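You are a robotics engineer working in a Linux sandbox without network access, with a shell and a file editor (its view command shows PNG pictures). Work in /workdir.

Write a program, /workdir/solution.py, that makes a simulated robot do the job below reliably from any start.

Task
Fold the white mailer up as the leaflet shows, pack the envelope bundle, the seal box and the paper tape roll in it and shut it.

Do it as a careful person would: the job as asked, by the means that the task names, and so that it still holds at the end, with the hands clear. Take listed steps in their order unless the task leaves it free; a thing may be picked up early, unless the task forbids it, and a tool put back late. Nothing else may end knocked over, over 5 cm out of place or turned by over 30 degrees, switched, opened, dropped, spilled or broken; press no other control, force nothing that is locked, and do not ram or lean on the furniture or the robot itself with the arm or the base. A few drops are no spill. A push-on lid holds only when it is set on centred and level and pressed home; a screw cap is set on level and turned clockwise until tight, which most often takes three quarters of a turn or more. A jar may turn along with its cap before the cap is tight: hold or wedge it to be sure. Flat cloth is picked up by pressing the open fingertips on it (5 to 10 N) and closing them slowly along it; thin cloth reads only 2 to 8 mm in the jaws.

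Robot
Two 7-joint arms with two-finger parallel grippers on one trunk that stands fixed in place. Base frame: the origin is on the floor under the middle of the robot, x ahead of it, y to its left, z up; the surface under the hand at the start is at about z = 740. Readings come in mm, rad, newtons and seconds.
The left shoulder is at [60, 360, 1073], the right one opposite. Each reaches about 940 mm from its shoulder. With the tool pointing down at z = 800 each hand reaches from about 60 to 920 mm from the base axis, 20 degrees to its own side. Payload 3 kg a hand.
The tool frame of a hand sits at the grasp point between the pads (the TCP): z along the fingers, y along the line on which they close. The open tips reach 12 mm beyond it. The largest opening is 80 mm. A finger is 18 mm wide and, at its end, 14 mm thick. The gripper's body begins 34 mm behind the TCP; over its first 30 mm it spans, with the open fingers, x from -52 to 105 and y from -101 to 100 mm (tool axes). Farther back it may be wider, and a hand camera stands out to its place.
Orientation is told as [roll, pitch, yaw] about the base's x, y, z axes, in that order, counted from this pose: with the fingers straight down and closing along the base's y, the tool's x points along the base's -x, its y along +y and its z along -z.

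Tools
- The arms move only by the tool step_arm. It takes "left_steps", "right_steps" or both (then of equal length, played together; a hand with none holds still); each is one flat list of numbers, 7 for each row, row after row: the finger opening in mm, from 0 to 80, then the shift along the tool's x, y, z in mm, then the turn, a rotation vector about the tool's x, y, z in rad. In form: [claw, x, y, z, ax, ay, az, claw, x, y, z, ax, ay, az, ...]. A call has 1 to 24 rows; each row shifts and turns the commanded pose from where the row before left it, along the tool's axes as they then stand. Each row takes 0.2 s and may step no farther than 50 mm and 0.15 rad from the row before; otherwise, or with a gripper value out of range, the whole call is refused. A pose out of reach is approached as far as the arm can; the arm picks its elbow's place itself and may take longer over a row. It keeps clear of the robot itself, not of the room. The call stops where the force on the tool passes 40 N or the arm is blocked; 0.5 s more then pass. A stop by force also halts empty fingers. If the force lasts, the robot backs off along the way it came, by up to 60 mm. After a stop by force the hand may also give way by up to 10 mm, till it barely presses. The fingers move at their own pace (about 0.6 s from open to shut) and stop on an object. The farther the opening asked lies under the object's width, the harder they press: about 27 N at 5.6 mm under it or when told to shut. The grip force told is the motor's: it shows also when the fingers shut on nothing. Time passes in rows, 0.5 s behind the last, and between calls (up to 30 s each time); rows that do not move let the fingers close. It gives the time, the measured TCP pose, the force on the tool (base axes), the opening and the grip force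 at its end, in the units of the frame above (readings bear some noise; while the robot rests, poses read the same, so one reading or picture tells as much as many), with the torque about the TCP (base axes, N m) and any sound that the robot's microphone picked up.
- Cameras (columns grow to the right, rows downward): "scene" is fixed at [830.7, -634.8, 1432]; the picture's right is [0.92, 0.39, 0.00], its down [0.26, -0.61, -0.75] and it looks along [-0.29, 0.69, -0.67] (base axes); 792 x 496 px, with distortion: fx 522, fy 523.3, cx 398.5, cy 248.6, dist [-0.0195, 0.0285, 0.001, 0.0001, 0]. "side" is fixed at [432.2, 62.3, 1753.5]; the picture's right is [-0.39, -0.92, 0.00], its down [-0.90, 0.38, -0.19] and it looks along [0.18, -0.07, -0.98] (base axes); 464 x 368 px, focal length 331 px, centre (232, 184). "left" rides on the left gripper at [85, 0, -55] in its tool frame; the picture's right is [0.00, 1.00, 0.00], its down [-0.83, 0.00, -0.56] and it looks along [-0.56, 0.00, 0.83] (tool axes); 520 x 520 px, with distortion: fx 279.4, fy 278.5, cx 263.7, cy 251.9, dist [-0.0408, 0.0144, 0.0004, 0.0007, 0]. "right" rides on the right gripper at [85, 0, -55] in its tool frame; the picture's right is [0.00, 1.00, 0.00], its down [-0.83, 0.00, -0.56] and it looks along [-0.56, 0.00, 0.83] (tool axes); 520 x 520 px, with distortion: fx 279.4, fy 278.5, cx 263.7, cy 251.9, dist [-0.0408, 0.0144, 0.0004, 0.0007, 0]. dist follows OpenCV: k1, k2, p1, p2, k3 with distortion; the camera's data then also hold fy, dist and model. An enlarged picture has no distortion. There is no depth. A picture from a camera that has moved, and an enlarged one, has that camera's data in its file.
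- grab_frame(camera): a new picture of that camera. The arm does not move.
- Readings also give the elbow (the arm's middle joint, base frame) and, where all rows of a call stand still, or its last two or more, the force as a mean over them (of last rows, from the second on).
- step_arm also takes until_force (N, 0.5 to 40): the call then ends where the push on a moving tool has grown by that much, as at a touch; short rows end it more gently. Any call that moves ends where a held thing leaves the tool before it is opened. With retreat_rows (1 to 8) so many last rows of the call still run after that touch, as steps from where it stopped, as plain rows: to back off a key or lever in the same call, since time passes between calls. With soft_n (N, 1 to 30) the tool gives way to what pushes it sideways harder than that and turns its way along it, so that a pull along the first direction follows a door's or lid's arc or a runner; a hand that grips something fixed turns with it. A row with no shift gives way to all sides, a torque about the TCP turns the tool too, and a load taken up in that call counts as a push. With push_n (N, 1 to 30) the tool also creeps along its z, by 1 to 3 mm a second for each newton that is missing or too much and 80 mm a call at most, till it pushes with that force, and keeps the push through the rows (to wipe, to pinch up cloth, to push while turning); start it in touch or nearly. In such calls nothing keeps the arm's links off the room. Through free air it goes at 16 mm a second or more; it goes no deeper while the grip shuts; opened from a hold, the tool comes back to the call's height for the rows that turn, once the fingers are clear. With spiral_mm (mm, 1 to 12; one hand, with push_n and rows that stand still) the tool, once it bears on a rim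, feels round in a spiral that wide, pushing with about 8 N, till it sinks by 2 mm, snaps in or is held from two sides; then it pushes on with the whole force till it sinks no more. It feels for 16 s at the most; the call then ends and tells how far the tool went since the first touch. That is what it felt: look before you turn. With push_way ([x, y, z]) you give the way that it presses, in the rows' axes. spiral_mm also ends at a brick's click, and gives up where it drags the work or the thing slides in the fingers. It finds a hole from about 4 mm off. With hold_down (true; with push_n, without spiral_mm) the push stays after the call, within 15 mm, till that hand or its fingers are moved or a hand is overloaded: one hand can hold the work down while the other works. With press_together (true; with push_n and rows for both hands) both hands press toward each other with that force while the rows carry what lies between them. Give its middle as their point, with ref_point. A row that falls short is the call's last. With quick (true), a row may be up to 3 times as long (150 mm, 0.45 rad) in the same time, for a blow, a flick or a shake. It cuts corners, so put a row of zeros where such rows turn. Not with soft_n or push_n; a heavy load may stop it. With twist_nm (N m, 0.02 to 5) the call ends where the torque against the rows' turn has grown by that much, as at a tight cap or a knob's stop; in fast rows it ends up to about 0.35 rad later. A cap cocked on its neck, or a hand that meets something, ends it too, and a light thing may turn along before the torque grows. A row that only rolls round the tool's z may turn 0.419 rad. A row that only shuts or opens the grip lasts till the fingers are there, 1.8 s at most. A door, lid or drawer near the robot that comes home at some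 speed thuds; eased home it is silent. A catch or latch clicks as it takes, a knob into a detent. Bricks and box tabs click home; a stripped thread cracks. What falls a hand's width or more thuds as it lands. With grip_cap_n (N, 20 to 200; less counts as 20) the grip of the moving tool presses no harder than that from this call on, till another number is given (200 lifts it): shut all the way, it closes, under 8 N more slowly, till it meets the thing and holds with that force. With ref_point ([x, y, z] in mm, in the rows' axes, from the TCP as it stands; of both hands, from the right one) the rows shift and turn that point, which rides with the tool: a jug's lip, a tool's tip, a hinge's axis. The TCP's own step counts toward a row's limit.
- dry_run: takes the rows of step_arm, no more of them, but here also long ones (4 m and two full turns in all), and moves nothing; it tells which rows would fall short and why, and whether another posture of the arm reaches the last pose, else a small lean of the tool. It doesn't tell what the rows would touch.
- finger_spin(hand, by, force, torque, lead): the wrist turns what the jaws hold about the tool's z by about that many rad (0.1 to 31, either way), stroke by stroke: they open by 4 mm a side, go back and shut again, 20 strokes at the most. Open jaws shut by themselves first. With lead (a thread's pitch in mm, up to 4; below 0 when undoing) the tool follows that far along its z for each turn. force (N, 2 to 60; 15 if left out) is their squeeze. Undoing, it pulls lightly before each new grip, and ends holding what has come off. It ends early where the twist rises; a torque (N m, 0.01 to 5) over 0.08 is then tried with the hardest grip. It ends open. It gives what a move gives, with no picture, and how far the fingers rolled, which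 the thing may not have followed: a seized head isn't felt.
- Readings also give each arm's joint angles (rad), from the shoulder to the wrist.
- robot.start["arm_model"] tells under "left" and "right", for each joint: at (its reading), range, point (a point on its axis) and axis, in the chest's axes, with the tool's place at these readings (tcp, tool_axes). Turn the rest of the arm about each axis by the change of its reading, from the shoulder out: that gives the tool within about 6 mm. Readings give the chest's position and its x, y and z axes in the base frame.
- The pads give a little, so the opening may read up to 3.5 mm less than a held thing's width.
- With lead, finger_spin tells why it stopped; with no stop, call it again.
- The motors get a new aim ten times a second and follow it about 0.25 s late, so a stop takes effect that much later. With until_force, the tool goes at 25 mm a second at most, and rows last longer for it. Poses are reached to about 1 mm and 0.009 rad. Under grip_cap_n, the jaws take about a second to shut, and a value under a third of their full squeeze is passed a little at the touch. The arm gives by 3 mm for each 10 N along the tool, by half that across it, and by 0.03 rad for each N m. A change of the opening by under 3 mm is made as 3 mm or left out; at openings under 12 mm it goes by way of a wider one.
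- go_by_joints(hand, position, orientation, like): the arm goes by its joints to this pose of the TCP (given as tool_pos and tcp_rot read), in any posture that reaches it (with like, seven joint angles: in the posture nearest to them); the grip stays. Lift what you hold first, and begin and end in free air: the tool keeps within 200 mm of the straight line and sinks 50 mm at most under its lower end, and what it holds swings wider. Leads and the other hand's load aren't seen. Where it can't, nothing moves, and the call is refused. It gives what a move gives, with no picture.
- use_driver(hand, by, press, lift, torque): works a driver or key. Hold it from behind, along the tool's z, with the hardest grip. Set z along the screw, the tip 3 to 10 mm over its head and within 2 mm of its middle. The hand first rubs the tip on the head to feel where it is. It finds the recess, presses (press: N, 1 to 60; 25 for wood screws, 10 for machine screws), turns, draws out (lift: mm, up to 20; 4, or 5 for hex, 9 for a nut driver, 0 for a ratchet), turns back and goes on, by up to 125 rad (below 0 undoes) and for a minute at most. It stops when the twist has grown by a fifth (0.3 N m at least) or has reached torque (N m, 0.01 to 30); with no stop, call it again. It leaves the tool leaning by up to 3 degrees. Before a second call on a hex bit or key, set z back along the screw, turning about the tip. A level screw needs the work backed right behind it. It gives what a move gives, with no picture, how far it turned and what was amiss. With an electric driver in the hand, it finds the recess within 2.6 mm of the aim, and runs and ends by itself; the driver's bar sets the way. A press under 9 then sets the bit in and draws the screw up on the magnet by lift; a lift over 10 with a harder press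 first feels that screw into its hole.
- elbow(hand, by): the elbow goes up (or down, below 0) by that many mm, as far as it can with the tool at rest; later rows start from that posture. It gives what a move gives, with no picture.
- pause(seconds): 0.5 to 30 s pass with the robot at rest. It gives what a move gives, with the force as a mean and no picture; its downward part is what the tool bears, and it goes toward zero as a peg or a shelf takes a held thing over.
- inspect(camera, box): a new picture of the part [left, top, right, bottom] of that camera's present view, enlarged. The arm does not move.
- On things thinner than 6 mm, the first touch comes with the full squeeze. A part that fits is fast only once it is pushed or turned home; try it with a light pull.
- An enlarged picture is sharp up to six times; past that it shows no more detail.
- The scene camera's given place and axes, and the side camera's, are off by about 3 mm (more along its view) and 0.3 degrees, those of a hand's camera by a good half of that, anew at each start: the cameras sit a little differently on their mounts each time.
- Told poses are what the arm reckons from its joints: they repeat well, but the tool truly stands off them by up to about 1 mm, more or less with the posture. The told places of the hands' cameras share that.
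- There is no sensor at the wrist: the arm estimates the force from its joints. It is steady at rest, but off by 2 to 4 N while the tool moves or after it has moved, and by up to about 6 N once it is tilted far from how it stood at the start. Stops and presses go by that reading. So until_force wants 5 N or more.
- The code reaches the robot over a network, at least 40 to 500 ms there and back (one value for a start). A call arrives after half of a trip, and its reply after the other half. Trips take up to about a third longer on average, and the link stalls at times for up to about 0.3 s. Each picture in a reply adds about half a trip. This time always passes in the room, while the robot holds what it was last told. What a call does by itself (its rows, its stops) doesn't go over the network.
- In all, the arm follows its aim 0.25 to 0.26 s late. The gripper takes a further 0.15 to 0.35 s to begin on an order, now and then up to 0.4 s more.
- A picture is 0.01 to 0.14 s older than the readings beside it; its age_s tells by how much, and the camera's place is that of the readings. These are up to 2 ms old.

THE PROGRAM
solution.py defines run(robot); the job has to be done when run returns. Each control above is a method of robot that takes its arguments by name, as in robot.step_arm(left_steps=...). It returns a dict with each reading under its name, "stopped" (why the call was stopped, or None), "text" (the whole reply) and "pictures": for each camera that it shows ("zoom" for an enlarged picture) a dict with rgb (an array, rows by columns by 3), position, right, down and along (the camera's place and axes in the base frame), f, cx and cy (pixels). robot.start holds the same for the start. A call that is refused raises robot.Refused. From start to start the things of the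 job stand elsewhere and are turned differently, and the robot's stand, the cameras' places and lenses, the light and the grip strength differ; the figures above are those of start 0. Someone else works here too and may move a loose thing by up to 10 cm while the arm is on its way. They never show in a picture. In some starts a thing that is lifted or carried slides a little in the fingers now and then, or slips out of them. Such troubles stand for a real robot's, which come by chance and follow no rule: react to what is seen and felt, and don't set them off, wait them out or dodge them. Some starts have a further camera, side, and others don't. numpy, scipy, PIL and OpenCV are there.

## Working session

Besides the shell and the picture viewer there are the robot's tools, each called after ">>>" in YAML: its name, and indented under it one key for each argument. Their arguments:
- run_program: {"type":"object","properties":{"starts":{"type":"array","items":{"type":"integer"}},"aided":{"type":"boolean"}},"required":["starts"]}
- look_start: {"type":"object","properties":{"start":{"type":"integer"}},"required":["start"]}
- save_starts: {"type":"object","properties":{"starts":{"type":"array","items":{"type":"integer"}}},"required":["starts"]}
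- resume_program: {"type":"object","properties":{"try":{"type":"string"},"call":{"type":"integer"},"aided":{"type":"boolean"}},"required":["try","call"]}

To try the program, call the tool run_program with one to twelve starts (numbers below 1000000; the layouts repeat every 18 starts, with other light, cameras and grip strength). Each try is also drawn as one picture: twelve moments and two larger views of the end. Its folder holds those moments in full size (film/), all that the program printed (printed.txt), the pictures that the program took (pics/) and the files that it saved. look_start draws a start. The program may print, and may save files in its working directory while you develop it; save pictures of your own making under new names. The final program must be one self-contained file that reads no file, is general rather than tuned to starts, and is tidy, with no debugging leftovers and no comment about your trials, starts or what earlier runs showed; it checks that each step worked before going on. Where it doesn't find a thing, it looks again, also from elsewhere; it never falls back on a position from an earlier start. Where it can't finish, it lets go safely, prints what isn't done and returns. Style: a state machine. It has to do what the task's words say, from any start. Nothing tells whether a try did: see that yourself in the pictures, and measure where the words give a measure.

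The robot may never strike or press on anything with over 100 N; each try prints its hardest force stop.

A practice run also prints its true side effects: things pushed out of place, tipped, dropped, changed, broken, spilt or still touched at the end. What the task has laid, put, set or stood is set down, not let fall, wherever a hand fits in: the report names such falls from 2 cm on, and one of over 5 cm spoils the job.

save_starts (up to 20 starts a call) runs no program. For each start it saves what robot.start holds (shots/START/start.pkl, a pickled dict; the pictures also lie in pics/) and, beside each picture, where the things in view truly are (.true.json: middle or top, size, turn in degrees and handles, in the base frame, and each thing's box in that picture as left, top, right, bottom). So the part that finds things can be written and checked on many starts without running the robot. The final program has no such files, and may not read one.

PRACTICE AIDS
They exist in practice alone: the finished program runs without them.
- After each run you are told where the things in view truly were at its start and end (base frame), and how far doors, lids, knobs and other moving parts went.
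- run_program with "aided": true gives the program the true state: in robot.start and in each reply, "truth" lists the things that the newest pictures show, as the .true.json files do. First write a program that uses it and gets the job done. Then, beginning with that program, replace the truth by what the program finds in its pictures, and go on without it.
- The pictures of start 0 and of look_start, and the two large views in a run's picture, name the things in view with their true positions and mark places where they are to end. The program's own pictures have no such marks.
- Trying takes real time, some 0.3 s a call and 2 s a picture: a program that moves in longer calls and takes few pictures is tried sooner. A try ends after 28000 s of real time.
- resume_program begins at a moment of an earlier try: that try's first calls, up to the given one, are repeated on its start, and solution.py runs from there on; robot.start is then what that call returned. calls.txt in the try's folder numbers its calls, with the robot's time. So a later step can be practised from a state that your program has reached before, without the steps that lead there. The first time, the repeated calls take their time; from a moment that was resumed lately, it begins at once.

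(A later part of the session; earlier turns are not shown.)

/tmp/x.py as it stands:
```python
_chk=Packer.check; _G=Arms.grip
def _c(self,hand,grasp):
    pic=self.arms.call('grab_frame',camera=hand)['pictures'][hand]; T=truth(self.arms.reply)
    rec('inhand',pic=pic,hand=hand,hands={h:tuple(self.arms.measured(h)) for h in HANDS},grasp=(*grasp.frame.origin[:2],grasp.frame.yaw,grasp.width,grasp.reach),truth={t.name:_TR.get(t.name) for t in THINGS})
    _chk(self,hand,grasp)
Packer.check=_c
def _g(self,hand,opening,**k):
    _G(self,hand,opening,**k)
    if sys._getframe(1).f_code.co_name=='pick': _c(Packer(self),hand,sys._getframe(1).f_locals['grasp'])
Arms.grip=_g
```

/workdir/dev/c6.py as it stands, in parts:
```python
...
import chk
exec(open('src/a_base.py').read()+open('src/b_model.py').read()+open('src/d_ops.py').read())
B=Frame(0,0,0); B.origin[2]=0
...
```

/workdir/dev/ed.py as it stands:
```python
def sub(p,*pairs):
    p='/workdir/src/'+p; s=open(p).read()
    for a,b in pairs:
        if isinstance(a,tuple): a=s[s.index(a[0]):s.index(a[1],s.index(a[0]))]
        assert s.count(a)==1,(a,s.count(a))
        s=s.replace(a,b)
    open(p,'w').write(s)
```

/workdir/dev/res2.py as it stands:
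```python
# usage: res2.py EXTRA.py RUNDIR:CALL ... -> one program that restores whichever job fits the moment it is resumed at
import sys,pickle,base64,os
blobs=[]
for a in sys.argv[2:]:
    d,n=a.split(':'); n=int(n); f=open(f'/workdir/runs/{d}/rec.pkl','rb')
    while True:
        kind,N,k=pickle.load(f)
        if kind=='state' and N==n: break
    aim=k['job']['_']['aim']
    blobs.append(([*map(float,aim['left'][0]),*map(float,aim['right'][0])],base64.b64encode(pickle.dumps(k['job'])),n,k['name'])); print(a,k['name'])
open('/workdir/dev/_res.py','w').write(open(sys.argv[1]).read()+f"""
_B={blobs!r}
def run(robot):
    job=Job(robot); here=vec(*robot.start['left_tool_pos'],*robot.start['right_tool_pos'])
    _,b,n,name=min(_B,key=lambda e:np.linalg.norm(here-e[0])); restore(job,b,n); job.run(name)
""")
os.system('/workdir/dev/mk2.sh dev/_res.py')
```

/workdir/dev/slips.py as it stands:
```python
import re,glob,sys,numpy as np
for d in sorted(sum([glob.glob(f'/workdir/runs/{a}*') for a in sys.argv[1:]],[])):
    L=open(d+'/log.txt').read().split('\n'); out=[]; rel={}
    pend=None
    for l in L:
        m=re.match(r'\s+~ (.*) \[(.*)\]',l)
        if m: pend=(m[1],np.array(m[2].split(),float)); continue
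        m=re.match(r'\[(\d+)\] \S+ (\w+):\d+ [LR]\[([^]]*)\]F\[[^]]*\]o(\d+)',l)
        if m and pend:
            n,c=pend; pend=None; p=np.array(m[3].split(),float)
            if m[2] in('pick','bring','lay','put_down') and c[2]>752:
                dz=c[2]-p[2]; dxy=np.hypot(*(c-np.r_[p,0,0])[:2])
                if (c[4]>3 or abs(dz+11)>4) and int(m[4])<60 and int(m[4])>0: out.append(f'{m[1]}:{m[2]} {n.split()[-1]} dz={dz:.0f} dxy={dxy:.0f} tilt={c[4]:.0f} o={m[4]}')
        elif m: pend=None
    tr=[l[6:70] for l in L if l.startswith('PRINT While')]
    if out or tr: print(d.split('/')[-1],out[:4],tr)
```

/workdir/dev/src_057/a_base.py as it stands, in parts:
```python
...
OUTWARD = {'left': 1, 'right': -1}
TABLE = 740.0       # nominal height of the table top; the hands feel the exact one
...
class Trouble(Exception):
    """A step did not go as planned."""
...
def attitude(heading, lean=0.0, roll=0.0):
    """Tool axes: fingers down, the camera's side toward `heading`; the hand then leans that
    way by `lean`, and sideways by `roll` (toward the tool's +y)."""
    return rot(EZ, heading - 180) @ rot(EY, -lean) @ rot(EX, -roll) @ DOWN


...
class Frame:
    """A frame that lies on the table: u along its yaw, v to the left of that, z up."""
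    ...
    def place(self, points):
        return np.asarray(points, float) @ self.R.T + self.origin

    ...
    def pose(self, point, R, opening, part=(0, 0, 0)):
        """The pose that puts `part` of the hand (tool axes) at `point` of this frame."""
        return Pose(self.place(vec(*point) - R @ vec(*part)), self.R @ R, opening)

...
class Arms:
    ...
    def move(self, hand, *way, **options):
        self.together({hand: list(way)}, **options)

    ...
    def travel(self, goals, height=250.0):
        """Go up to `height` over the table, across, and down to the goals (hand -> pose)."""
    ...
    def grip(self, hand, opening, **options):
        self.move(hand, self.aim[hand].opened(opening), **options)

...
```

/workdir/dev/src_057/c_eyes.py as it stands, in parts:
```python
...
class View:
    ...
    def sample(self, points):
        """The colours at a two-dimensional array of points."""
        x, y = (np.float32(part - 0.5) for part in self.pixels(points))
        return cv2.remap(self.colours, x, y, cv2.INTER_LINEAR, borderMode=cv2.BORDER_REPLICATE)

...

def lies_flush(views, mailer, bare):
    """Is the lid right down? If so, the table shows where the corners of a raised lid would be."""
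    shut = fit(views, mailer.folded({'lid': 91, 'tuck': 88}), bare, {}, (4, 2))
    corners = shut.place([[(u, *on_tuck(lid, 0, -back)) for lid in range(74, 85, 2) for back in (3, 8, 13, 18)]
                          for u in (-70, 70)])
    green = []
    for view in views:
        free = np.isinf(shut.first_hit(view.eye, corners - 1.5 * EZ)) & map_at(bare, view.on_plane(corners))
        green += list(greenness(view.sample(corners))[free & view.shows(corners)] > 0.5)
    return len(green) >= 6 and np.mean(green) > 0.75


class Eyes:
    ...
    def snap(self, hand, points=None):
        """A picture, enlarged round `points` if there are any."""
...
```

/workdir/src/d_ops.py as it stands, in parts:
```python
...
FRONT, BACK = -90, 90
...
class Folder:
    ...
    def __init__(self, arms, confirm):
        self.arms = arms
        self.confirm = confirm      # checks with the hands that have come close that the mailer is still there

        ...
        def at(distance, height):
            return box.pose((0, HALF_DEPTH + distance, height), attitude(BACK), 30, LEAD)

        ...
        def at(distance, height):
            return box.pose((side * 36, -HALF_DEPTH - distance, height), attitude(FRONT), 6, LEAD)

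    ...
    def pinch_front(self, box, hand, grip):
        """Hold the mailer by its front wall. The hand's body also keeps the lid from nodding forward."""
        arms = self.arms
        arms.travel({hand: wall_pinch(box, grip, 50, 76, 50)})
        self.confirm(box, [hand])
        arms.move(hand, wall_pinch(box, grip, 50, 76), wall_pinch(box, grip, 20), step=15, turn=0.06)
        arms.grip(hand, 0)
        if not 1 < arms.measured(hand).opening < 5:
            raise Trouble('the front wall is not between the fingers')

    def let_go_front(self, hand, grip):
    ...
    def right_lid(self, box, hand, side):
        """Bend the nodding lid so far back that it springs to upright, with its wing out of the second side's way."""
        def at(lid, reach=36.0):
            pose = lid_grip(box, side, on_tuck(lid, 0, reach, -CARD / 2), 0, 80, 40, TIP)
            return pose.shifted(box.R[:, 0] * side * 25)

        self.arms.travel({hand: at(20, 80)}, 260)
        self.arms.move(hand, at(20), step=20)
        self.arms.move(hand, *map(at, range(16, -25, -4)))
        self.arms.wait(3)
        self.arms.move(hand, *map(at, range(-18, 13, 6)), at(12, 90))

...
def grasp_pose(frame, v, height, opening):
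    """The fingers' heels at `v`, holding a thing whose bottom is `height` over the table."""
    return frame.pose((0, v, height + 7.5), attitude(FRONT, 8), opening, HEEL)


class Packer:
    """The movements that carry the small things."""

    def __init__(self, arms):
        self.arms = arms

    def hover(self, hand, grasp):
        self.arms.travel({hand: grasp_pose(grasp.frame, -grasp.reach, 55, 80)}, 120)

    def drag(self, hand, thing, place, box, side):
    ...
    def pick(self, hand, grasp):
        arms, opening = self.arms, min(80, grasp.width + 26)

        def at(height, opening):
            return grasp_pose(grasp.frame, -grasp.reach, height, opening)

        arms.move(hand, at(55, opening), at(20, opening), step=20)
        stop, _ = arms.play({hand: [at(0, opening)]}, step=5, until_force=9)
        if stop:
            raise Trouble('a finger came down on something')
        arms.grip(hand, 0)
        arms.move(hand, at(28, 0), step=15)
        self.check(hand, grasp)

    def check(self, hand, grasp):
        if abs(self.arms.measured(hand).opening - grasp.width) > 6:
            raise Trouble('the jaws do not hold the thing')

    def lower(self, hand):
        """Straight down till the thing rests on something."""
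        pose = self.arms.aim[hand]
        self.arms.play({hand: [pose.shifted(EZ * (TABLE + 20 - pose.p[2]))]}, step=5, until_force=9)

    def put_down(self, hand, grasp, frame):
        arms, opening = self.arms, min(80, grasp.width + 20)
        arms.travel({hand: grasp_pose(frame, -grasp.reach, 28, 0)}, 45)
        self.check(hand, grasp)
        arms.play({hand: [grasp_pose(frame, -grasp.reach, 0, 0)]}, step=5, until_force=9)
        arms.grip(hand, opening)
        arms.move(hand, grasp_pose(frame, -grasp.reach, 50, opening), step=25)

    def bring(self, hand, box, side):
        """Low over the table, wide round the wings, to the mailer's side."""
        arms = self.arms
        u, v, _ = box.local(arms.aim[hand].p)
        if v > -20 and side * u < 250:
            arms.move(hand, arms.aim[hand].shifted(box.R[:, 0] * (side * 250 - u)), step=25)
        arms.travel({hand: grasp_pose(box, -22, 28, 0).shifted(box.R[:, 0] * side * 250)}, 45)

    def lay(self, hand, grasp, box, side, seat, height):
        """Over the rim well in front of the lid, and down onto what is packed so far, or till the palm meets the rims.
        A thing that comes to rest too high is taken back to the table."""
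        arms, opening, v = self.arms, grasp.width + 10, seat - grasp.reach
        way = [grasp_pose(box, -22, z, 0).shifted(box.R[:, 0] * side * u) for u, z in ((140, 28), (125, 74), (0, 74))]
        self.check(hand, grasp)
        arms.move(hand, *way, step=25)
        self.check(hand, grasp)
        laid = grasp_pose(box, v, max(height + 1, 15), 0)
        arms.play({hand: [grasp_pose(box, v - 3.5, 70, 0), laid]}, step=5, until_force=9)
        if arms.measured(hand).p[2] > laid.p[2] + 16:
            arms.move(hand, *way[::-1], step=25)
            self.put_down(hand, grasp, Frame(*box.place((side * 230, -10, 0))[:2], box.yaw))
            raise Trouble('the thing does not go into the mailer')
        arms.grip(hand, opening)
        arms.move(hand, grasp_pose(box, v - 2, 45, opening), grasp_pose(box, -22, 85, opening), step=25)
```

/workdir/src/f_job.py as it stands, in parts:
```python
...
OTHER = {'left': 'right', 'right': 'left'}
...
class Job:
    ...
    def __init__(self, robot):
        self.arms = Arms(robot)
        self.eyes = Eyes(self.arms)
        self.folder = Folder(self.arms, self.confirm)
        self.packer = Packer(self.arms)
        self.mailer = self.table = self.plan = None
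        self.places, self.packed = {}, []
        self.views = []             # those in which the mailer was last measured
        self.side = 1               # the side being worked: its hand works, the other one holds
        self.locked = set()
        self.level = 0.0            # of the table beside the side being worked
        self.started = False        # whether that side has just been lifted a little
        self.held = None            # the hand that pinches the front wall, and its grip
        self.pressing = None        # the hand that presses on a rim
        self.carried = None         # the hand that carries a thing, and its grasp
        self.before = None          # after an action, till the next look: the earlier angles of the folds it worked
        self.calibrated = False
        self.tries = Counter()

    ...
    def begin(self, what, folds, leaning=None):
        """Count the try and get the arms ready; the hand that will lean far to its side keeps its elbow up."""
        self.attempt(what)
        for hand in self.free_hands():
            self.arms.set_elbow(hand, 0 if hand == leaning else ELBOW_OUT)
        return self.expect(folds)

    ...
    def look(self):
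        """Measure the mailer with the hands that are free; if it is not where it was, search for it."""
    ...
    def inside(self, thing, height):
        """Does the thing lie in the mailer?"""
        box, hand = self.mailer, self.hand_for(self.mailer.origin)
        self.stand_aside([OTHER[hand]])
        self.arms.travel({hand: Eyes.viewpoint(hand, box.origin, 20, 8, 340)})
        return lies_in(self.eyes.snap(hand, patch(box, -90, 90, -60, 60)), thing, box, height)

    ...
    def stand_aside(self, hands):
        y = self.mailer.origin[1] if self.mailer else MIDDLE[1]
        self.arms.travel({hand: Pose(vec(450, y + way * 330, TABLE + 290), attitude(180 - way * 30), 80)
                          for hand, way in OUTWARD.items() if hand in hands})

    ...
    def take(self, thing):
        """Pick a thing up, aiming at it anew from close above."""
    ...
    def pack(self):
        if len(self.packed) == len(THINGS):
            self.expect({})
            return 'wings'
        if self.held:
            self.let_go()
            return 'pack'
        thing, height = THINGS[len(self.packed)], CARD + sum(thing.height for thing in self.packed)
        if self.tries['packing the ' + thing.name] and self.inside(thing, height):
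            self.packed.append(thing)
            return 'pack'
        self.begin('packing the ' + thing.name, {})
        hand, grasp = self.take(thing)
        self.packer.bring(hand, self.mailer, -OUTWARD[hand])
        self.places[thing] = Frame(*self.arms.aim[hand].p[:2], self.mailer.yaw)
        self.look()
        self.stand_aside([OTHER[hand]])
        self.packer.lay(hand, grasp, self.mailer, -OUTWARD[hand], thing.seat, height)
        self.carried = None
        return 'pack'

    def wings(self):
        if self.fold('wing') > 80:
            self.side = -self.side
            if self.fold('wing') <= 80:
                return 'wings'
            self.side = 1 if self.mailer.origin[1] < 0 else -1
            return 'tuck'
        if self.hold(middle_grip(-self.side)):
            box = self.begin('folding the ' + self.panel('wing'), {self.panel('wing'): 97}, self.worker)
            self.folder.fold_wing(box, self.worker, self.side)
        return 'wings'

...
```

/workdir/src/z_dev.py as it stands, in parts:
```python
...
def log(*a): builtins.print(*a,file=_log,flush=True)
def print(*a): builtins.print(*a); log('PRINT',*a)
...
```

```bash
cd /workdir && cat > /tmp/e.py <<'EOF'
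exec(open('/workdir/dev/ed.py').read())
sub('c_eyes.py',("""def lies_flush(views, mailer, bare):""",'''def has_slid(gripped, now):
    """Has the thing between the fingers moved from one picture of its hand to the other?"""
    def strip(view, extra):
        hand = view.hands[view.hand]
        x, y = np.meshgrid(np.arange(-6 - extra, 34 + extra, 0.5), np.arange(-12, 12, 0.5))
        grey = np.log(view.sample(hand.p + np.stack([x, y, 0 * x], -1) @ hand.R.T).mean(-1))
        return cv2.Sobel(cv2.GaussianBlur(grey, (0, 0), 1.5), -1, 1, 0)

    match = cv2.matchTemplate(strip(now, 20), strip(gripped, 0), cv2.TM_CCOEFF_NORMED)
    return abs(match.argmax() / 2 - 20) > 3.5 or match.max() < 0.3


def lies_flush(views, mailer, bare):'''))
sub('d_ops.py',
("*map(at, range(16, -25, -4))","*map(at, range(16, -21, -4))"),
("*map(at, range(-18, 13, 6))","*map(at, range(-12, 13, 6))"),
("height + 7.5), attitude(FRONT, 8)","height + 4.5), attitude(FRONT, 8)"),
("""    def __init__(self, arms):
        self.arms = arms

    def hover(self, hand, grasp):
        self.arms.travel({hand: grasp_pose(grasp.frame, -grasp.reach, 55, 80)}, 120)
""","""    def __init__(self, arms, eyes):
        self.arms, self.eyes = arms, eyes
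        self.gripped = None     # the hand's picture of the thing as it was taken

    def hover(self, hand, grasp):
        self.arms.travel({hand: grasp_pose(grasp.frame, -grasp.reach, 58, 80)}, 120)
"""),
("""        arms.move(hand, at(55, opening), at(20, opening), step=20)
""","""        arms.move(hand, at(58, opening), at(22, opening), step=20)
"""),
("""        arms.grip(hand, 0)
        arms.move(hand, at(28, 0), step=15)
""","""        arms.grip(hand, 0)
        self.gripped = self.eyes.snap(hand)
        arms.move(hand, at(28, 0), step=15)
"""),
("""            raise Trouble('the jaws do not hold the thing')

""","""            raise Trouble('the jaws do not hold the thing')

    def sits_well(self, hand, grasp):
        self.check(hand, grasp)
        return not has_slid(self.gripped, self.eyes.snap(hand))

"""),
("(TABLE + 20 - pose.p[2])","(TABLE + 17 - pose.p[2])"),
("""        arms.move(hand, grasp_pose(frame, -grasp.reach, 50, opening), step=25)
""","""        arms.move(hand, grasp_pose(frame, -grasp.reach, 53, opening), step=25)

    def set_aside(self, hand, grasp, box, side):
        self.put_down(hand, grasp, Frame(*box.place((side * 230, -10, 0))[:2], box.yaw))
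"""),
("((140, 28), (125, 74), (0, 74))","((140, 28), (125, 84), (0, 84))"),
("""        self.check(hand, grasp)
        arms.move(hand, *way, step=25)
""","""        arms.move(hand, *way, step=25)
"""),
("max(height + 1, 15), 0)","max(height + 1, 18), 0)"),
("grasp_pose(box, v - 3.5, 70, 0)","grasp_pose(box, v - 3.5, 73, 0)"),
("""            self.put_down(hand, grasp, Frame(*box.place((side * 230, -10, 0))[:2], box.yaw))
            raise Trouble""","""            self.set_aside(hand, grasp, box, side)
            raise Trouble"""),
("grasp_pose(box, v - 2, 45, opening), grasp_pose(box, -22, 85, opening)","grasp_pose(box, v - 2, 48, opening), grasp_pose(box, -22, 88, opening)"))
sub('f_job.py',("Packer(self.arms)","Packer(self.arms, self.eyes)"),
(("        if self.tries['packing the ' + thing.name] and","    def wings(self):"),
"""        what = 'packing the ' + thing.name
        if self.tries[what] and self.inside(thing, height):
            self.packed.append(thing)
            return 'pack'
        self.begin(what, {})
        hand, grasp = self.take(thing)
        side = -OUTWARD[hand]
        self.packer.bring(hand, self.mailer, side)
        self.places[thing] = Frame(*self.arms.aim[hand].p[:2], self.mailer.yaw)
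        self.look()
        self.stand_aside([OTHER[hand]])
        if self.packer.sits_well(hand, grasp) or self.tries[what] > 3:
            self.packer.lay(hand, grasp, self.mailer, side, thing.seat, height)
        else:
            print(f'The {thing.name} has slid in the fingers and is taken anew.')
            self.packer.set_aside(hand, grasp, self.mailer, side)
        self.carried = None
        return 'pack'

"""))
EOF
python3 /tmp/e.py; python3 dev/lint.py; awk 'length>120' src/[a-y]_*.py; sed -n '/^class Packer/,$p' src/d_ops.py | tail -42; echo > /tmp/x.py; python3 dev/res2.py /tmp/x.py 057_start140:338
```

```text
undefined []
unused ['park', 'ears', 'wings', 'align', 'pack', 'survey', '_']
        self.check(hand, grasp)
        return not has_slid(self.gripped, self.eyes.snap(hand))

    def lower(self, hand):
        """Straight down till the thing rests on something."""
        pose = self.arms.aim[hand]
        self.arms.play({hand: [pose.shifted(EZ * (TABLE + 17 - pose.p[2]))]}, step=5, until_force=9)

    def put_down(self, hand, grasp, frame):
        arms, opening = self.arms, min(80, grasp.width + 20)
        arms.travel({hand: grasp_pose(frame, -grasp.reach, 28, 0)}, 45)
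        self.check(hand, grasp)
        arms.play({hand: [grasp_pose(frame, -grasp.reach, 0, 0)]}, step=5, until_force=9)
        arms.grip(hand, opening)
        arms.move(hand, grasp_pose(frame, -grasp.reach, 53, opening), step=25)

    def set_aside(self, hand, grasp, box, side):
        self.put_down(hand, grasp, Frame(*box.place((side * 230, -10, 0))[:2], box.yaw))

    def bring(self, hand, box, side):
        """Low over the table, wide round the wings, to the mailer's side."""
        arms = self.arms
        u, v, _ = box.local(arms.aim[hand].p)
        if v > -20 and side * u < 250:
            arms.move(hand, arms.aim[hand].shifted(box.R[:, 0] * (side * 250 - u)), step=25)
        arms.travel({hand: grasp_pose(box, -22, 28, 0).shifted(box.R[:, 0] * side * 250)}, 45)

    def lay(self, hand, grasp, box, side, seat, height):
        """Over the rim well in front of the lid, and down onto what is packed so far, or till the palm meets the rims.
        A thing that comes to rest too high is taken back to the table."""
        arms, opening, v = self.arms, grasp.width + 10, seat - grasp.reach
        way = [grasp_pose(box, -22, z, 0).shifted(box.R[:, 0] * side * u) for u, z in ((140, 28), (125, 84), (0, 84))]
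        arms.move(hand, *way, step=25)
        self.check(hand, grasp)
        laid = grasp_pose(box, v, max(height + 1, 18), 0)
        arms.play({hand: [grasp_pose(box, v - 3.5, 73, 0), laid]}, step=5, until_force=9)
        if arms.measured(hand).p[2] > laid.p[2] + 16:
            arms.move(hand, *way[::-1], step=25)
            self.set_aside(hand, grasp, box, side)
            raise Trouble('the thing does not go into the mailer')
        arms.grip(hand, opening)
        arms.move(hand, grasp_pose(box, v - 2, 48, opening), grasp_pose(box, -22, 88, opening), step=25)
057_start140:338 pack
```

>>> resume_program:
  try: "057_start140"
  call: 338
  aided: true

```text
start 140: the program ran to its end; ended at 1225 s after 191 calls; force stops 0; side effects: none; picture: runs/061_start140/film.png
truly, at the start (base frame, mm): white mailer middle [619.0, -156.0, 741.0], turned -110.0 degrees; envelope bundle middle [560.0, 47.0, 748.0], turned 102.0 degrees; white mailer inside top [623.0, -157.0, 743.0], turned -110.0 degrees; seal box middle [794.0, 44.0, 748.0], turned -154.0 degrees; paper tape roll middle [671.0, -363.0, 748.0], turned 177.0 degrees; white mailer right inner wall middle [557.0, -329.0, 741.0], turned to -0.0 degrees (shut 90.0, open 0.0); white mailer right wall top middle [568.0, -297.0, 741.0], turned to -0.0 degrees (shut 90.0, open 0.0); white mailer right outer wall middle [580.0, -264.0, 741.0], turned to -0.0 degrees (shut 90.0, open 0.0); white mailer right front ear middle [508.0, -225.0, 741.0], turned to -0.0 degrees (shut 90.0, open 0.0); white mailer right back ear middle [661.0, -280.0, 741.0], turned to 0.0 degrees (shut 90.0, open 0.0); white mailer left front ear middle [577.0, -32.0, 741.0], turned to -0.0 degrees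 (shut 90.0, open 0.0); white mailer front wall middle [542.0, -128.0, 741.0], turned to 0.0 degrees (shut 90.0, open 0.0); white mailer back wall middle [698.0, -184.0, 741.0], turned to -0.0 degrees (shut 90.0, open 0.0); white mailer right lid wing middle [742.0, -301.0, 741.0], turned to 0.0 degrees (shut 90.0, open 0.0); gusset envelope left flap middle [650.0, -530.0, 741.0], turned to -0.0 degrees (shut 90.0, open 0.0); white mailer left wall top middle [670.0, -15.0, 741.0], turned to -0.0 degrees (shut 90.0, open 0.0)
truly, at the end (base frame, mm): white mailer middle [538.0, -166.0, 741.0], turned -91.0 degrees; white mailer inside top [542.0, -166.0, 743.0], turned -91.0 degrees; seal box middle [532.0, -166.0, 768.0], turned -91.0 degrees; paper tape roll middle [534.0, -166.0, 784.0], turned 146.0 degrees; gusset envelope bottom flap middle [533.0, -650.0, 741.0], turned to 0.0 degrees (shut 90.0, open 0.0); white mailer right wall top middle [537.0, -246.0, 805.0], turned to 90.2 degrees (shut 90.0, open 0.0); white mailer left wall top middle [540.0, -86.0, 805.0], turned to 86.2 degrees (shut 90.0, open 0.0); gusset envelope bottom gusset middle [581.0, -650.0, 741.0], turned to 0.0 degrees (shut 90.0, open 0.0); gusset envelope left flap middle [650.0, -530.0, 741.0], turned to -0.0 degrees (shut 90.0, open 0.0); gusset envelope left gusset middle [650.0, -560.0, 741.0], turned to -0.0 degrees (shut 90.0, open 0.0); white mailer right front ear middle [508.0, -246.0, 772.0], turned to 89.4 degrees (shut 90.0, open 0.0); white mailer right outer wall middle [537.0, -249.0, 773.0], turned to 89.6 degrees (shut 90.0, open 0.0); white mailer left outer wall middle [540.0, -82.0, 773.0], turned to 89.6 degrees (shut 90.0, open 0.0); white mailer right inner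 wall middle [537.0, -242.0, 774.0], turned to 89.2 degrees (shut 90.0, open 0.0); white mailer left inner wall middle [540.0, -90.0, 774.0], turned to 93.1 degrees (shut 90.0, open 0.0); white mailer right lid wing middle [539.0, -234.0, 780.0], turned to 99.6 degrees (shut 90.0, open 0.0)
truly, parts that move: white mailer right inner wall turns from 90 (shut) to 0 (open) degrees: -0 at the start, -0 to 89.2 on the way, 89.2 at the end; white mailer right wall top turns from 90 (shut) to 0 (open) degrees: -0 at the start, -0 to 91.8 on the way, 90.2 at the end; white mailer right outer wall turns from 90 (shut) to 0 (open) degrees: -0 at the start, -0 to 89.6 on the way, 89.6 at the end; white mailer right front ear turns from 90 (shut) to 0 (open) degrees: -0 at the start, -0 to 89.4 on the way, 89.4 at the end; white mailer right back ear turns from 90 (shut) to 0 (open) degrees: 0 at the start, 0 to 89.5 on the way, 89.5 at the end; white mailer left front ear turns from 90 (shut) to 0 (open) degrees: -0 at the start, -0 to 90.1 on the way, 89.4 at the end; white mailer front wall turns from 90 (shut) to 0 (open) degrees: 0 at the start, 0 to 89.5 on the way, 89.3 at the end; white mailer back wall turns from 90 (shut) to 0 (open) degrees: -0 at the start, -0 to 91.1 on the way, 91.1 at the end
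The mailer is folded, packed and shut.
```

```bash
cd /workdir && python3 dev/slips.py 061; grep -E "pick:|lay:|~|INSIDE|PRINT" runs/061_start140/log.txt | sed -E 's/\| .*\) .*//' | cut -c1-100 | head -60
```

```text
[346] 822s pick:1309 L[530 154 779]F[0 0 1]o80 
[347] 824s pick:1310 L[530 154 757]F[ 0 -1  2]o80 
[348] 826s pick:1313 L[530 154 757]F[ 0 -1  2]o55 
   ~ envelope bundle [537. 149. 777.  61.   0.]
[350] 827s pick:1315 L[530 154 786]F[0 0 0]o55 
   ~ envelope bundle [533.  90. 776.  90.   0.]
   ~ envelope bundle [ 535. -161.  833.   90.    0.]
[359] 846s lay:1355 L[ 528 -160  842]F[0 0 2]o55 
   ~ envelope bundle [ 548. -161.  768.   90.    1.]
[360] 849s lay:1358 L[ 541 -160  776]F[ 0 -1  0]o55 
   ~ envelope bundle [ 549. -161.  751.   90.    0.]
[361] 851s lay:1363 L[ 541 -160  776]F[ 0 -1  0]o66 
[362] 853s lay:1364 L[ 529 -160  846]F[ 0 -1  0]o66 
  INSIDE brown True (array([ 1. ,  6.4, 11. ]), 0)
[375] 879s pick:1309 L[768 115 779]F[ 0 -1  1]o66 
[376] 882s pick:1310 L[769 115 756]F[-1  0  2]o66 
[377] 883s pick:1313 L[769 115 756]F[-1  0  2]o38 
   ~ seal box [ 770.  112.  776. -120.    0.]
[379] 885s pick:1315 L[768 115 785]F[ 1 -1  1]o38 
   ~ seal box [527.  88. 776. -89.   0.]
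   ~ seal box [ 530. -160.  833.  -90.    0.]
[389] 906s lay:1355 L[ 527 -160  842]F[0 0 2]o38 
   ~ seal box [ 536. -161.  769.  -90.    0.]
[390] 910s lay:1358 L[ 533 -160  778]F[ 0 -1  2]o38 
[391] 911s lay:1363 L[ 534 -160  778]F[ 0 -1  2]o50 
[392] 912s lay:1364 L[ 527 -160  845]F[ 0 -1  2]o50 
  INSIDE red True (array([ 0.7, -6.7, 28. ]), 0)
[404] 936s pick:1309 R[ 673 -414  779]F[ 0 -2  1]o72 
[405] 938s pick:1310 R[ 673 -414  758]F[-1 -2  1]o72 
[406] 940s pick:1313 R[ 673 -414  757]F[-1 -2  1]o45 
   ~ paper tape roll [ 674. -414.  776.  176.    0.]
[408] 942s pick:1315 R[ 673 -414  785]F[-1 -2 -2]o45 
   ~ paper tape roll [ 532. -410.  776.  147.    0.]
   ~ paper tape roll [ 529. -161.  833.  147.    0.]
[417] 960s lay:1355 R[ 528 -161  842]F[ 1 -1 -1]o45 
   ~ paper tape roll [ 537. -160.  785.  147.    0.]
[418] 963s lay:1358 R[ 536 -160  795]F[-1  0  2]o45 
[419] 964s lay:1363 R[ 536 -160  794]F[-1  0  2]o56 
[420] 966s lay:1364 R[ 527 -160  846]F[ 0  0 -1]o56 
  INSIDE blue True (array([ 0. , -5.6, 44. ]), 0)
   ~ paper tape roll [ 537. -163.  784.  146.    0.]
   ~ paper tape roll [ 536. -160.  784.  147.    0.]
   ~ envelope bundle [ 548. -158.  752.   92.    0.]
   ~ envelope bundle [ 548. -161.  751.   91.    0.]
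   ~ paper tape roll [ 537. -163.  784.  148.    0.]
   ~ envelope bundle [ 544. -166.  751.   89.    0.]
   ~ seal box [ 532. -165.  768.  -91.    0.]
   ~ paper tape roll [ 534. -165.  784.  146.    0.]
PRINT The mailer is folded, packed and shut.
```

```bash
cd /workdir && sed -i 's/max(height + 1, 18), 0)/max(height + 1, 16.5), 0)/' src/d_ops.py && for s in 201 199 207; do grep -E "shut_lid|press_lid|hold_rim|FLUSH" runs/057_start$s/log.txt | sed -E 's/ (bw|fw|[lr]fe|[lr]be|[lr]iw|[lr]ow|[lr]r)=(8[5-9]|9[0-4])\b//g; s/\.0\b//g; s/ +/ /g' | cut -c1-190; done
```

```text
[445] 967s hold_rim:1197 L[543 73 840]F[0 1 2]o60 | ([544, -20], -90, 0) lw=99 l=7 rw=98 
[446] 968s hold_rim:1197 L[544 72 840]F[0 1 2]o60 | ([544, -20], -90, 0) lw=99 l=7 rw=98 
[448] 970s hold_rim:1199 L[544 72 815]F[2 0 4]o60 | ([544, -20], -90, 0) lw=99 l=7 rw=98 
[449] 971s hold_rim:1200 L[544 72 814]F[-2 1 12]o60 | ([544, -20], -90, 0) lw=99 l=7 rw=98 
[464] 1008s shut_lid:1231 R[644 -21 947]F[-1 2 0]o79 | ([545, -22], -90, 0) lw=99 l=-11 rw=98 t=60 
[465] 1009s shut_lid:1231 R[646 -22 948]F[-1 1 0]o79 | ([545, -22], -90, 0) lw=99 l=-11 rw=98 t=60 
[466] 1010s shut_lid:1232 R[638 -22 925]F[-1 0 0]o79 | ([545, -22], -90, 0) lw=99 l=-11 rw=98 t=60 
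[467] 1013s shut_lid:1234 R[619 -22 904]F[0 2 3]o76 | ([545, -22], -90, 0) lw=99 l=-9 rw=98 t=90 
[468] 1016s shut_lid:1234 R[573 -22 891]F[0 2 4]o49 | ([545, -22], -90, 0) lw=99 l=12 rw=98 t=110 
[469] 1018s shut_lid:1234 R[552 -21 880]F[-2 0 6]o36 | ([545, -22], -90, 0) lw=99 l=25 rw=98 t=116 
[470] 1020s shut_lid:1234 R[522 -22 847]F[1 0 4]o40 | ([545, -22], -90, 0) lw=99 l=52 rw=98 t=116 
[471] 1022s shut_lid:1234 R[520 -22 838]F[-1 -1 2]o45 | ([545, -23], -91, 0) lw=99 l=59 rw=98 t=114 STOP stopped in row 7 (left hand): the force on the tool passed its limit at 40 N (the rea
[472] 1024s shut_lid:1234 R[520 -21 831]F[-2 -2 6]o45 | ([546, -23], -90, 0) lw=99 l=67 rw=98 t=110 
[473] 1027s shut_lid:1235 R[504 -21 840]F[-2 0 -1]o60 | ([536, -24], -91, 0) lw=99 l=66 rw=98 t=105 
[474] 1030s press_lid:1240 R[500 -21 816]F[-3 0 6]o60 | ([536, -24], -91, 0) lw=99 l=92 rw=98 t=88 
[475] 1034s press_lid:1241 | ([536, -24], -91, 0) lw=99 l=92 rw=98 t=88 
[476] 1036s press_lid:1242 R[500 -21 873]F[ 0 1 -1]o60 | ([536, -24], -91, 0) lw=99 l=92 t=88 
 FLUSH True d=(-0.3,0.3,-0.2) 91.5
[462] 995s hold_rim:1197 L[536 16 840]F[1 2 1]o60 | ([540, -77], -89, 0) lw=97 rw=98 
[463] 996s hold_rim:1197 L[536 16 840]F[1 2 1]o60 | ([540, -77], -89, 0) lw=97 rw=98 
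[465] 997s hold_rim:1199 L[536 15 815]F[0 2 2]o60 | ([540, -77], -89, 0) lw=97 rw=98 
[466] 998s hold_rim:1200 L[537 15 814]F[-2 3 14]o60 | ([540, -77], -89, 0) lw=97 rw=98 
[481] 1035s shut_lid:1231 R[640 -76 947]F[-4 0 1]o80 | ([541, -79], -89, 0) lw=97 l=-10 rw=98 t=60 
[482] 1036s shut_lid:1231 R[640 -77 948]F[-3 0 1]o80 | ([541, -79], -89, 0) lw=97 l=-10 rw=98 t=60 
[483] 1037s shut_lid:1232 R[632 -77 925]F[-3 1 2]o80 | ([541, -79], -89, 0) lw=97 l=-10 rw=98 t=60 
[484] 1040s shut_lid:1234 R[614 -77 904]F[-2 -1 4]o76 | ([541, -79], -89, 0) lw=97 l=-9 rw=98 t=89 
[485] 1043s shut_lid:1234 R[568 -78 890]F[-4 1 4]o48 | ([541, -79], -89, 0) lw=97 l=12 rw=98 t=111 
[486] 1045s shut_lid:1234 R[547 -78 880]F[-3 1 6]o38 | ([541, -79], -89, 0) lw=97 l=23 rw=98 t=116 
[487] 1047s shut_lid:1234 R[518 -79 848]F[-1 0 5]o41 | ([540, -79], -89, 0) lw=97 l=52 rw=98 t=116 
[488] 1050s shut_lid:1234 R[515 -79 832]F[-3 1 8]o47 | ([540, -80], -90, 0) lw=96 l=65 rw=98 t=112 
[489] 1053s shut_lid:1235 R[500 -79 841]F[ 0 -1 3]o59 | ([534, -83], -94, 0) lw=96 l=66 rw=98 t=105 
[490] 1056s press_lid:1240 R[495 -79 816]F[-2 -1 6]o59 | ([534, -83], -94, 0) lw=96 l=92 rw=98 t=88 
[491] 1060s press_lid:1241 | ([534, -84], -94, 0) lw=96 l=92 rw=98 t=88 
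[492] 1062s press_lid:1242 R[495 -80 874]F[-2 0 0]o59 | ([534, -84], -94, 0) lw=96 l=92 t=88 
 FLUSH True d=(-0.1,0.6,0.5) 91.5
[433] 901s hold_rim:1197 L[542 32 840]F[-1 -3 0]o60 | ([543, -59], -90, 0) lw=97 rw=98 
[434] 902s hold_rim:1197 L[543 33 840]F[-2 -3 -1]o60 | ([543, -59], -90, 0) lw=97 rw=98 
[436] 903s hold_rim:1199 L[543 33 816]F[-2 -2 -1]o60 | ([543, -59], -90, 0) lw=97 rw=98 
[437] 904s hold_rim:1200 L[544 33 814]F[-3 -1 12]o60 | ([543, -59], -90, 0) lw=97 rw=98 
[452] 940s shut_lid:1231 R[643 -63 947]F[3 0 1]o80 | ([543, -60], -90, 0) lw=97 l=-11 rw=98 t=61 
[453] 941s shut_lid:1231 R[643 -63 949]F[3 0 1]o80 | ([543, -60], -90, 0) lw=97 l=-11 rw=98 t=61 
[454] 942s shut_lid:1232 R[634 -63 926]F[4 0 1]o80 | ([543, -60], -90, 0) lw=97 l=-11 rw=98 t=61 
[455] 945s shut_lid:1234 R[616 -63 904]F[ 4 -1 2]o76 | ([543, -60], -90, 0) lw=97 l=-9 rw=98 t=89 
[456] 947s shut_lid:1234 R[570 -62 891]F[ 2 -2 4]o49 | ([543, -60], -90, 0) lw=97 l=12 rw=98 t=108 
[457] 950s shut_lid:1234 R[550 -62 881]F[ 2 -1 5]o37 | ([543, -61], -90, 0) lw=97 l=23 rw=98 t=116 
[458] 952s shut_lid:1234 R[519 -62 848]F[0 1 1]o37 | ([543, -61], -90, 0) lw=97 l=55 rw=98 t=115 
[459] 955s shut_lid:1234 R[517 -62 832]F[-2 0 3]o47 | ([543, -61], -90, 0) lw=97 l=66 rw=98 t=109 
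[460] 958s shut_lid:1235 R[502 -62 842]F[ 4 -1 2]o61 | ([538, -64], -93, 0) lw=97 l=66 rw=98 t=105 
[461] 961s press_lid:1240 R[497 -62 816]F[ 1 -1 2]o60 | ([538, -64], -94, 0) lw=97 l=92 rw=98 t=88 
[462] 965s press_lid:1241 | ([538, -64], -93, 0) lw=97 l=92 rw=98 t=88 
[463] 967s press_lid:1242 R[497 -62 875]F[ 1 -2 -1]o60 | ([538, -64], -93, 0) lw=97 l=92 t=88 
 FLUSH True d=(1.4,-1.6,-0.1)/87 91.5
```

```bash
cd /workdir && sed -n '942,946p' <(cat src/[a-y]_*.py) >/dev/null; for s in 206 211; do grep -E "^\[(1[5-9]|2[0-6])\]" runs/057_start$s/log.txt | sed -E 's/\.0\b//g; s/ +/ /g' | cut -c1-220; done
```

```text
[15] 36s feel_table:943 L[656 76 757]F[ 0 -1 1]o0 | ([547, -49], -105, 0) 
[16] 38s feel_table:944 L[656 76 752]F[ 0 -1 1]o0 | ([547, -49], -105, 0) 
[17] 38s feel_table:944 L[656 76 758]F[0 0 0]o0 | ([547, -49], -105, 0) 
[18] 39s feel_table:943 R[ 438 -174 757]F[-1 0 3]o0 | ([547, -49], -105, 0) 
[19] 41s feel_table:944 R[ 438 -174 752]F[-2 2 1]o10 | ([547, -49], -105, 0) STOP stopped in row 6 (right hand): the force on the tool passed its limit at 40 N (the readings are from after the 
[20] 42s feel_table:944 R[ 438 -174 757]F[-2 3 -1]o0 | ([547, -49], -105, 0) 
[21] 42s slide:960 L[656 76 753]F[0 0 0]o0 R[ 438 -174 754]F[-1 2 -1]o0 | ([547, -49], -105, 0) 
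[22] 44s slide:961 L[650 72 753]F[0 1 0]o0 R[ 444 -170 754]F[-2 2 0]o0 | ([547, -49], -105, 0) 
[23] 50s slide:962 L[576 44 753]F[1 0 0]o0 R[ 520 -267 753]F[-2 3 2]o0 | ([548, -109], -76, 0) 
[24] 55s slide:962 L[477 -10 753]F[1 1 1]o0 R[ 663 -267 753]F[-3 1 -1]o0 | ([569, -137], -28, 0) 
[25] 58s slide:962 L[452 -76 753]F[1 0 0]o0 R[ 727 -210 752]F[-1 0 1]o0 | ([588, -143], 0, 0) 
[26] 59s slide:963 L[449 -72 753]F[0 0 0]o0 R[ 731 -215 753]F[0 2 0]o0 | ([588, -142], 0, 0) 
[15] 37s feel_table:943 L[688 80 758]F[-2 2 1]o0 | ([549, -2], -176, 0) 
[16] 39s feel_table:944 L[688 80 752]F[-1 1 0]o0 | ([549, -2], -176, 0) 
[17] 40s feel_table:944 L[687 80 757]F[-2 0 -1]o0 | ([549, -2], -176, 0) 
[18] 41s feel_table:943 R[410 -86 757]F[ 0 -1 0]o0 | ([549, -2], -176, 0) 
[19] 42s feel_table:944 R[411 -86 753]F[ 0 -1 -1]o10 | ([549, -2], -176, 0) STOP stopped in row 6 (right hand): the force on the tool passed its limit at 40 N (the readings are from after the 
[20] 43s feel_table:944 R[411 -86 757]F[ 0 -1 -1]o0 | ([549, -2], -176, 0) 
[21] 44s slide:960 L[688 79 753]F[-2 1 1]o0 R[411 -86 754]F[-2 -2 0]o0 | ([549, -2], -176, 0) 
[22] 46s slide:961 L[682 74 753]F[0 2 0]o0 R[416 -81 754]F[-1 -3 0]o0 | ([549, -2], -176, 0) 
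[23] 50s slide:962 L[719 -8 754]F[0 3 1]o0 R[ 444 -146 754]F[-4 0 0]o0 | ([582, -71], 179, 0) 
[24] 51s slide:963 L[723 -6 753]F[-2 0 -1]o0 R[ 440 -149 754]F[ 0 -1 0]o0 | ([582, -71], 179, 0) 
[25] 52s slide:964 L[723 -6 793]F[0 1 0]o0 R[ 441 -149 793]F[0 1 0]o0 | ([582, -71], 179, 0) 
[26] 57s look:1556 L[ 530 -14 1052]F[0 0 1]o80 R[ 530 -297 1052]F[0 0 0]o80 | ([582, -71], 179, 0) 
```

```bash
cd /workdir; ls; ls src dev; wc -l src/*
```

```text
dev
pics
runs
shots
solution.py
src
start0
summ.py
dev:
B
L
P
S
_res.py
c1.py
c2.py
c3.py
c4.py
c5.py
c6.py
cam.py
chk.py
e1.py
e10.py
e11.py
e12.py
e13.py
e14.py
e15.py
e16.py
e17.py
e18.py
e2.py
e20.py
e21.py
e22.py
e23.py
e24.py
e25.py
e26.py
e27.py
e28.py
e29.py
e3.py
e30.py
e31.py
e32.py
e33.py
e34.py
e4.py
e5.py
e6.py
e60.py
e61.py
e7.py
e8.py
e9.py
ed.py
geo.py
inj.py
j.py
k2.py
kin.py
ksim.py
lib.py
lint.py
locks.py
map.py
mk.sh
mk2.sh
mont.py
o1.py
o2.py
ops.py
ov.py
piv.py
res.py
res2.py
slips.py
src_050
src_053
src_054
src_055
src_056
src_057
stats.py
v1.py
v10.py
v11.py
v12.py
v13.py
v14.py
v15.py
v2.py
v20.py
v21.py
v3.py
v4.py
v5.py
v6.py
v7.py
v8.py
v9.py
vlib.py

src:
a_base.py
b_model.py
c_eyes.py
d_ops.py
e_plan.py
f_job.py
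z_dev.py
   298 src/a_base.py
   155 src/b_model.py
   391 src/c_eyes.py
   520 src/d_ops.py
   109 src/e_plan.py
   481 src/f_job.py
   115 src/z_dev.py
  2069 total
```

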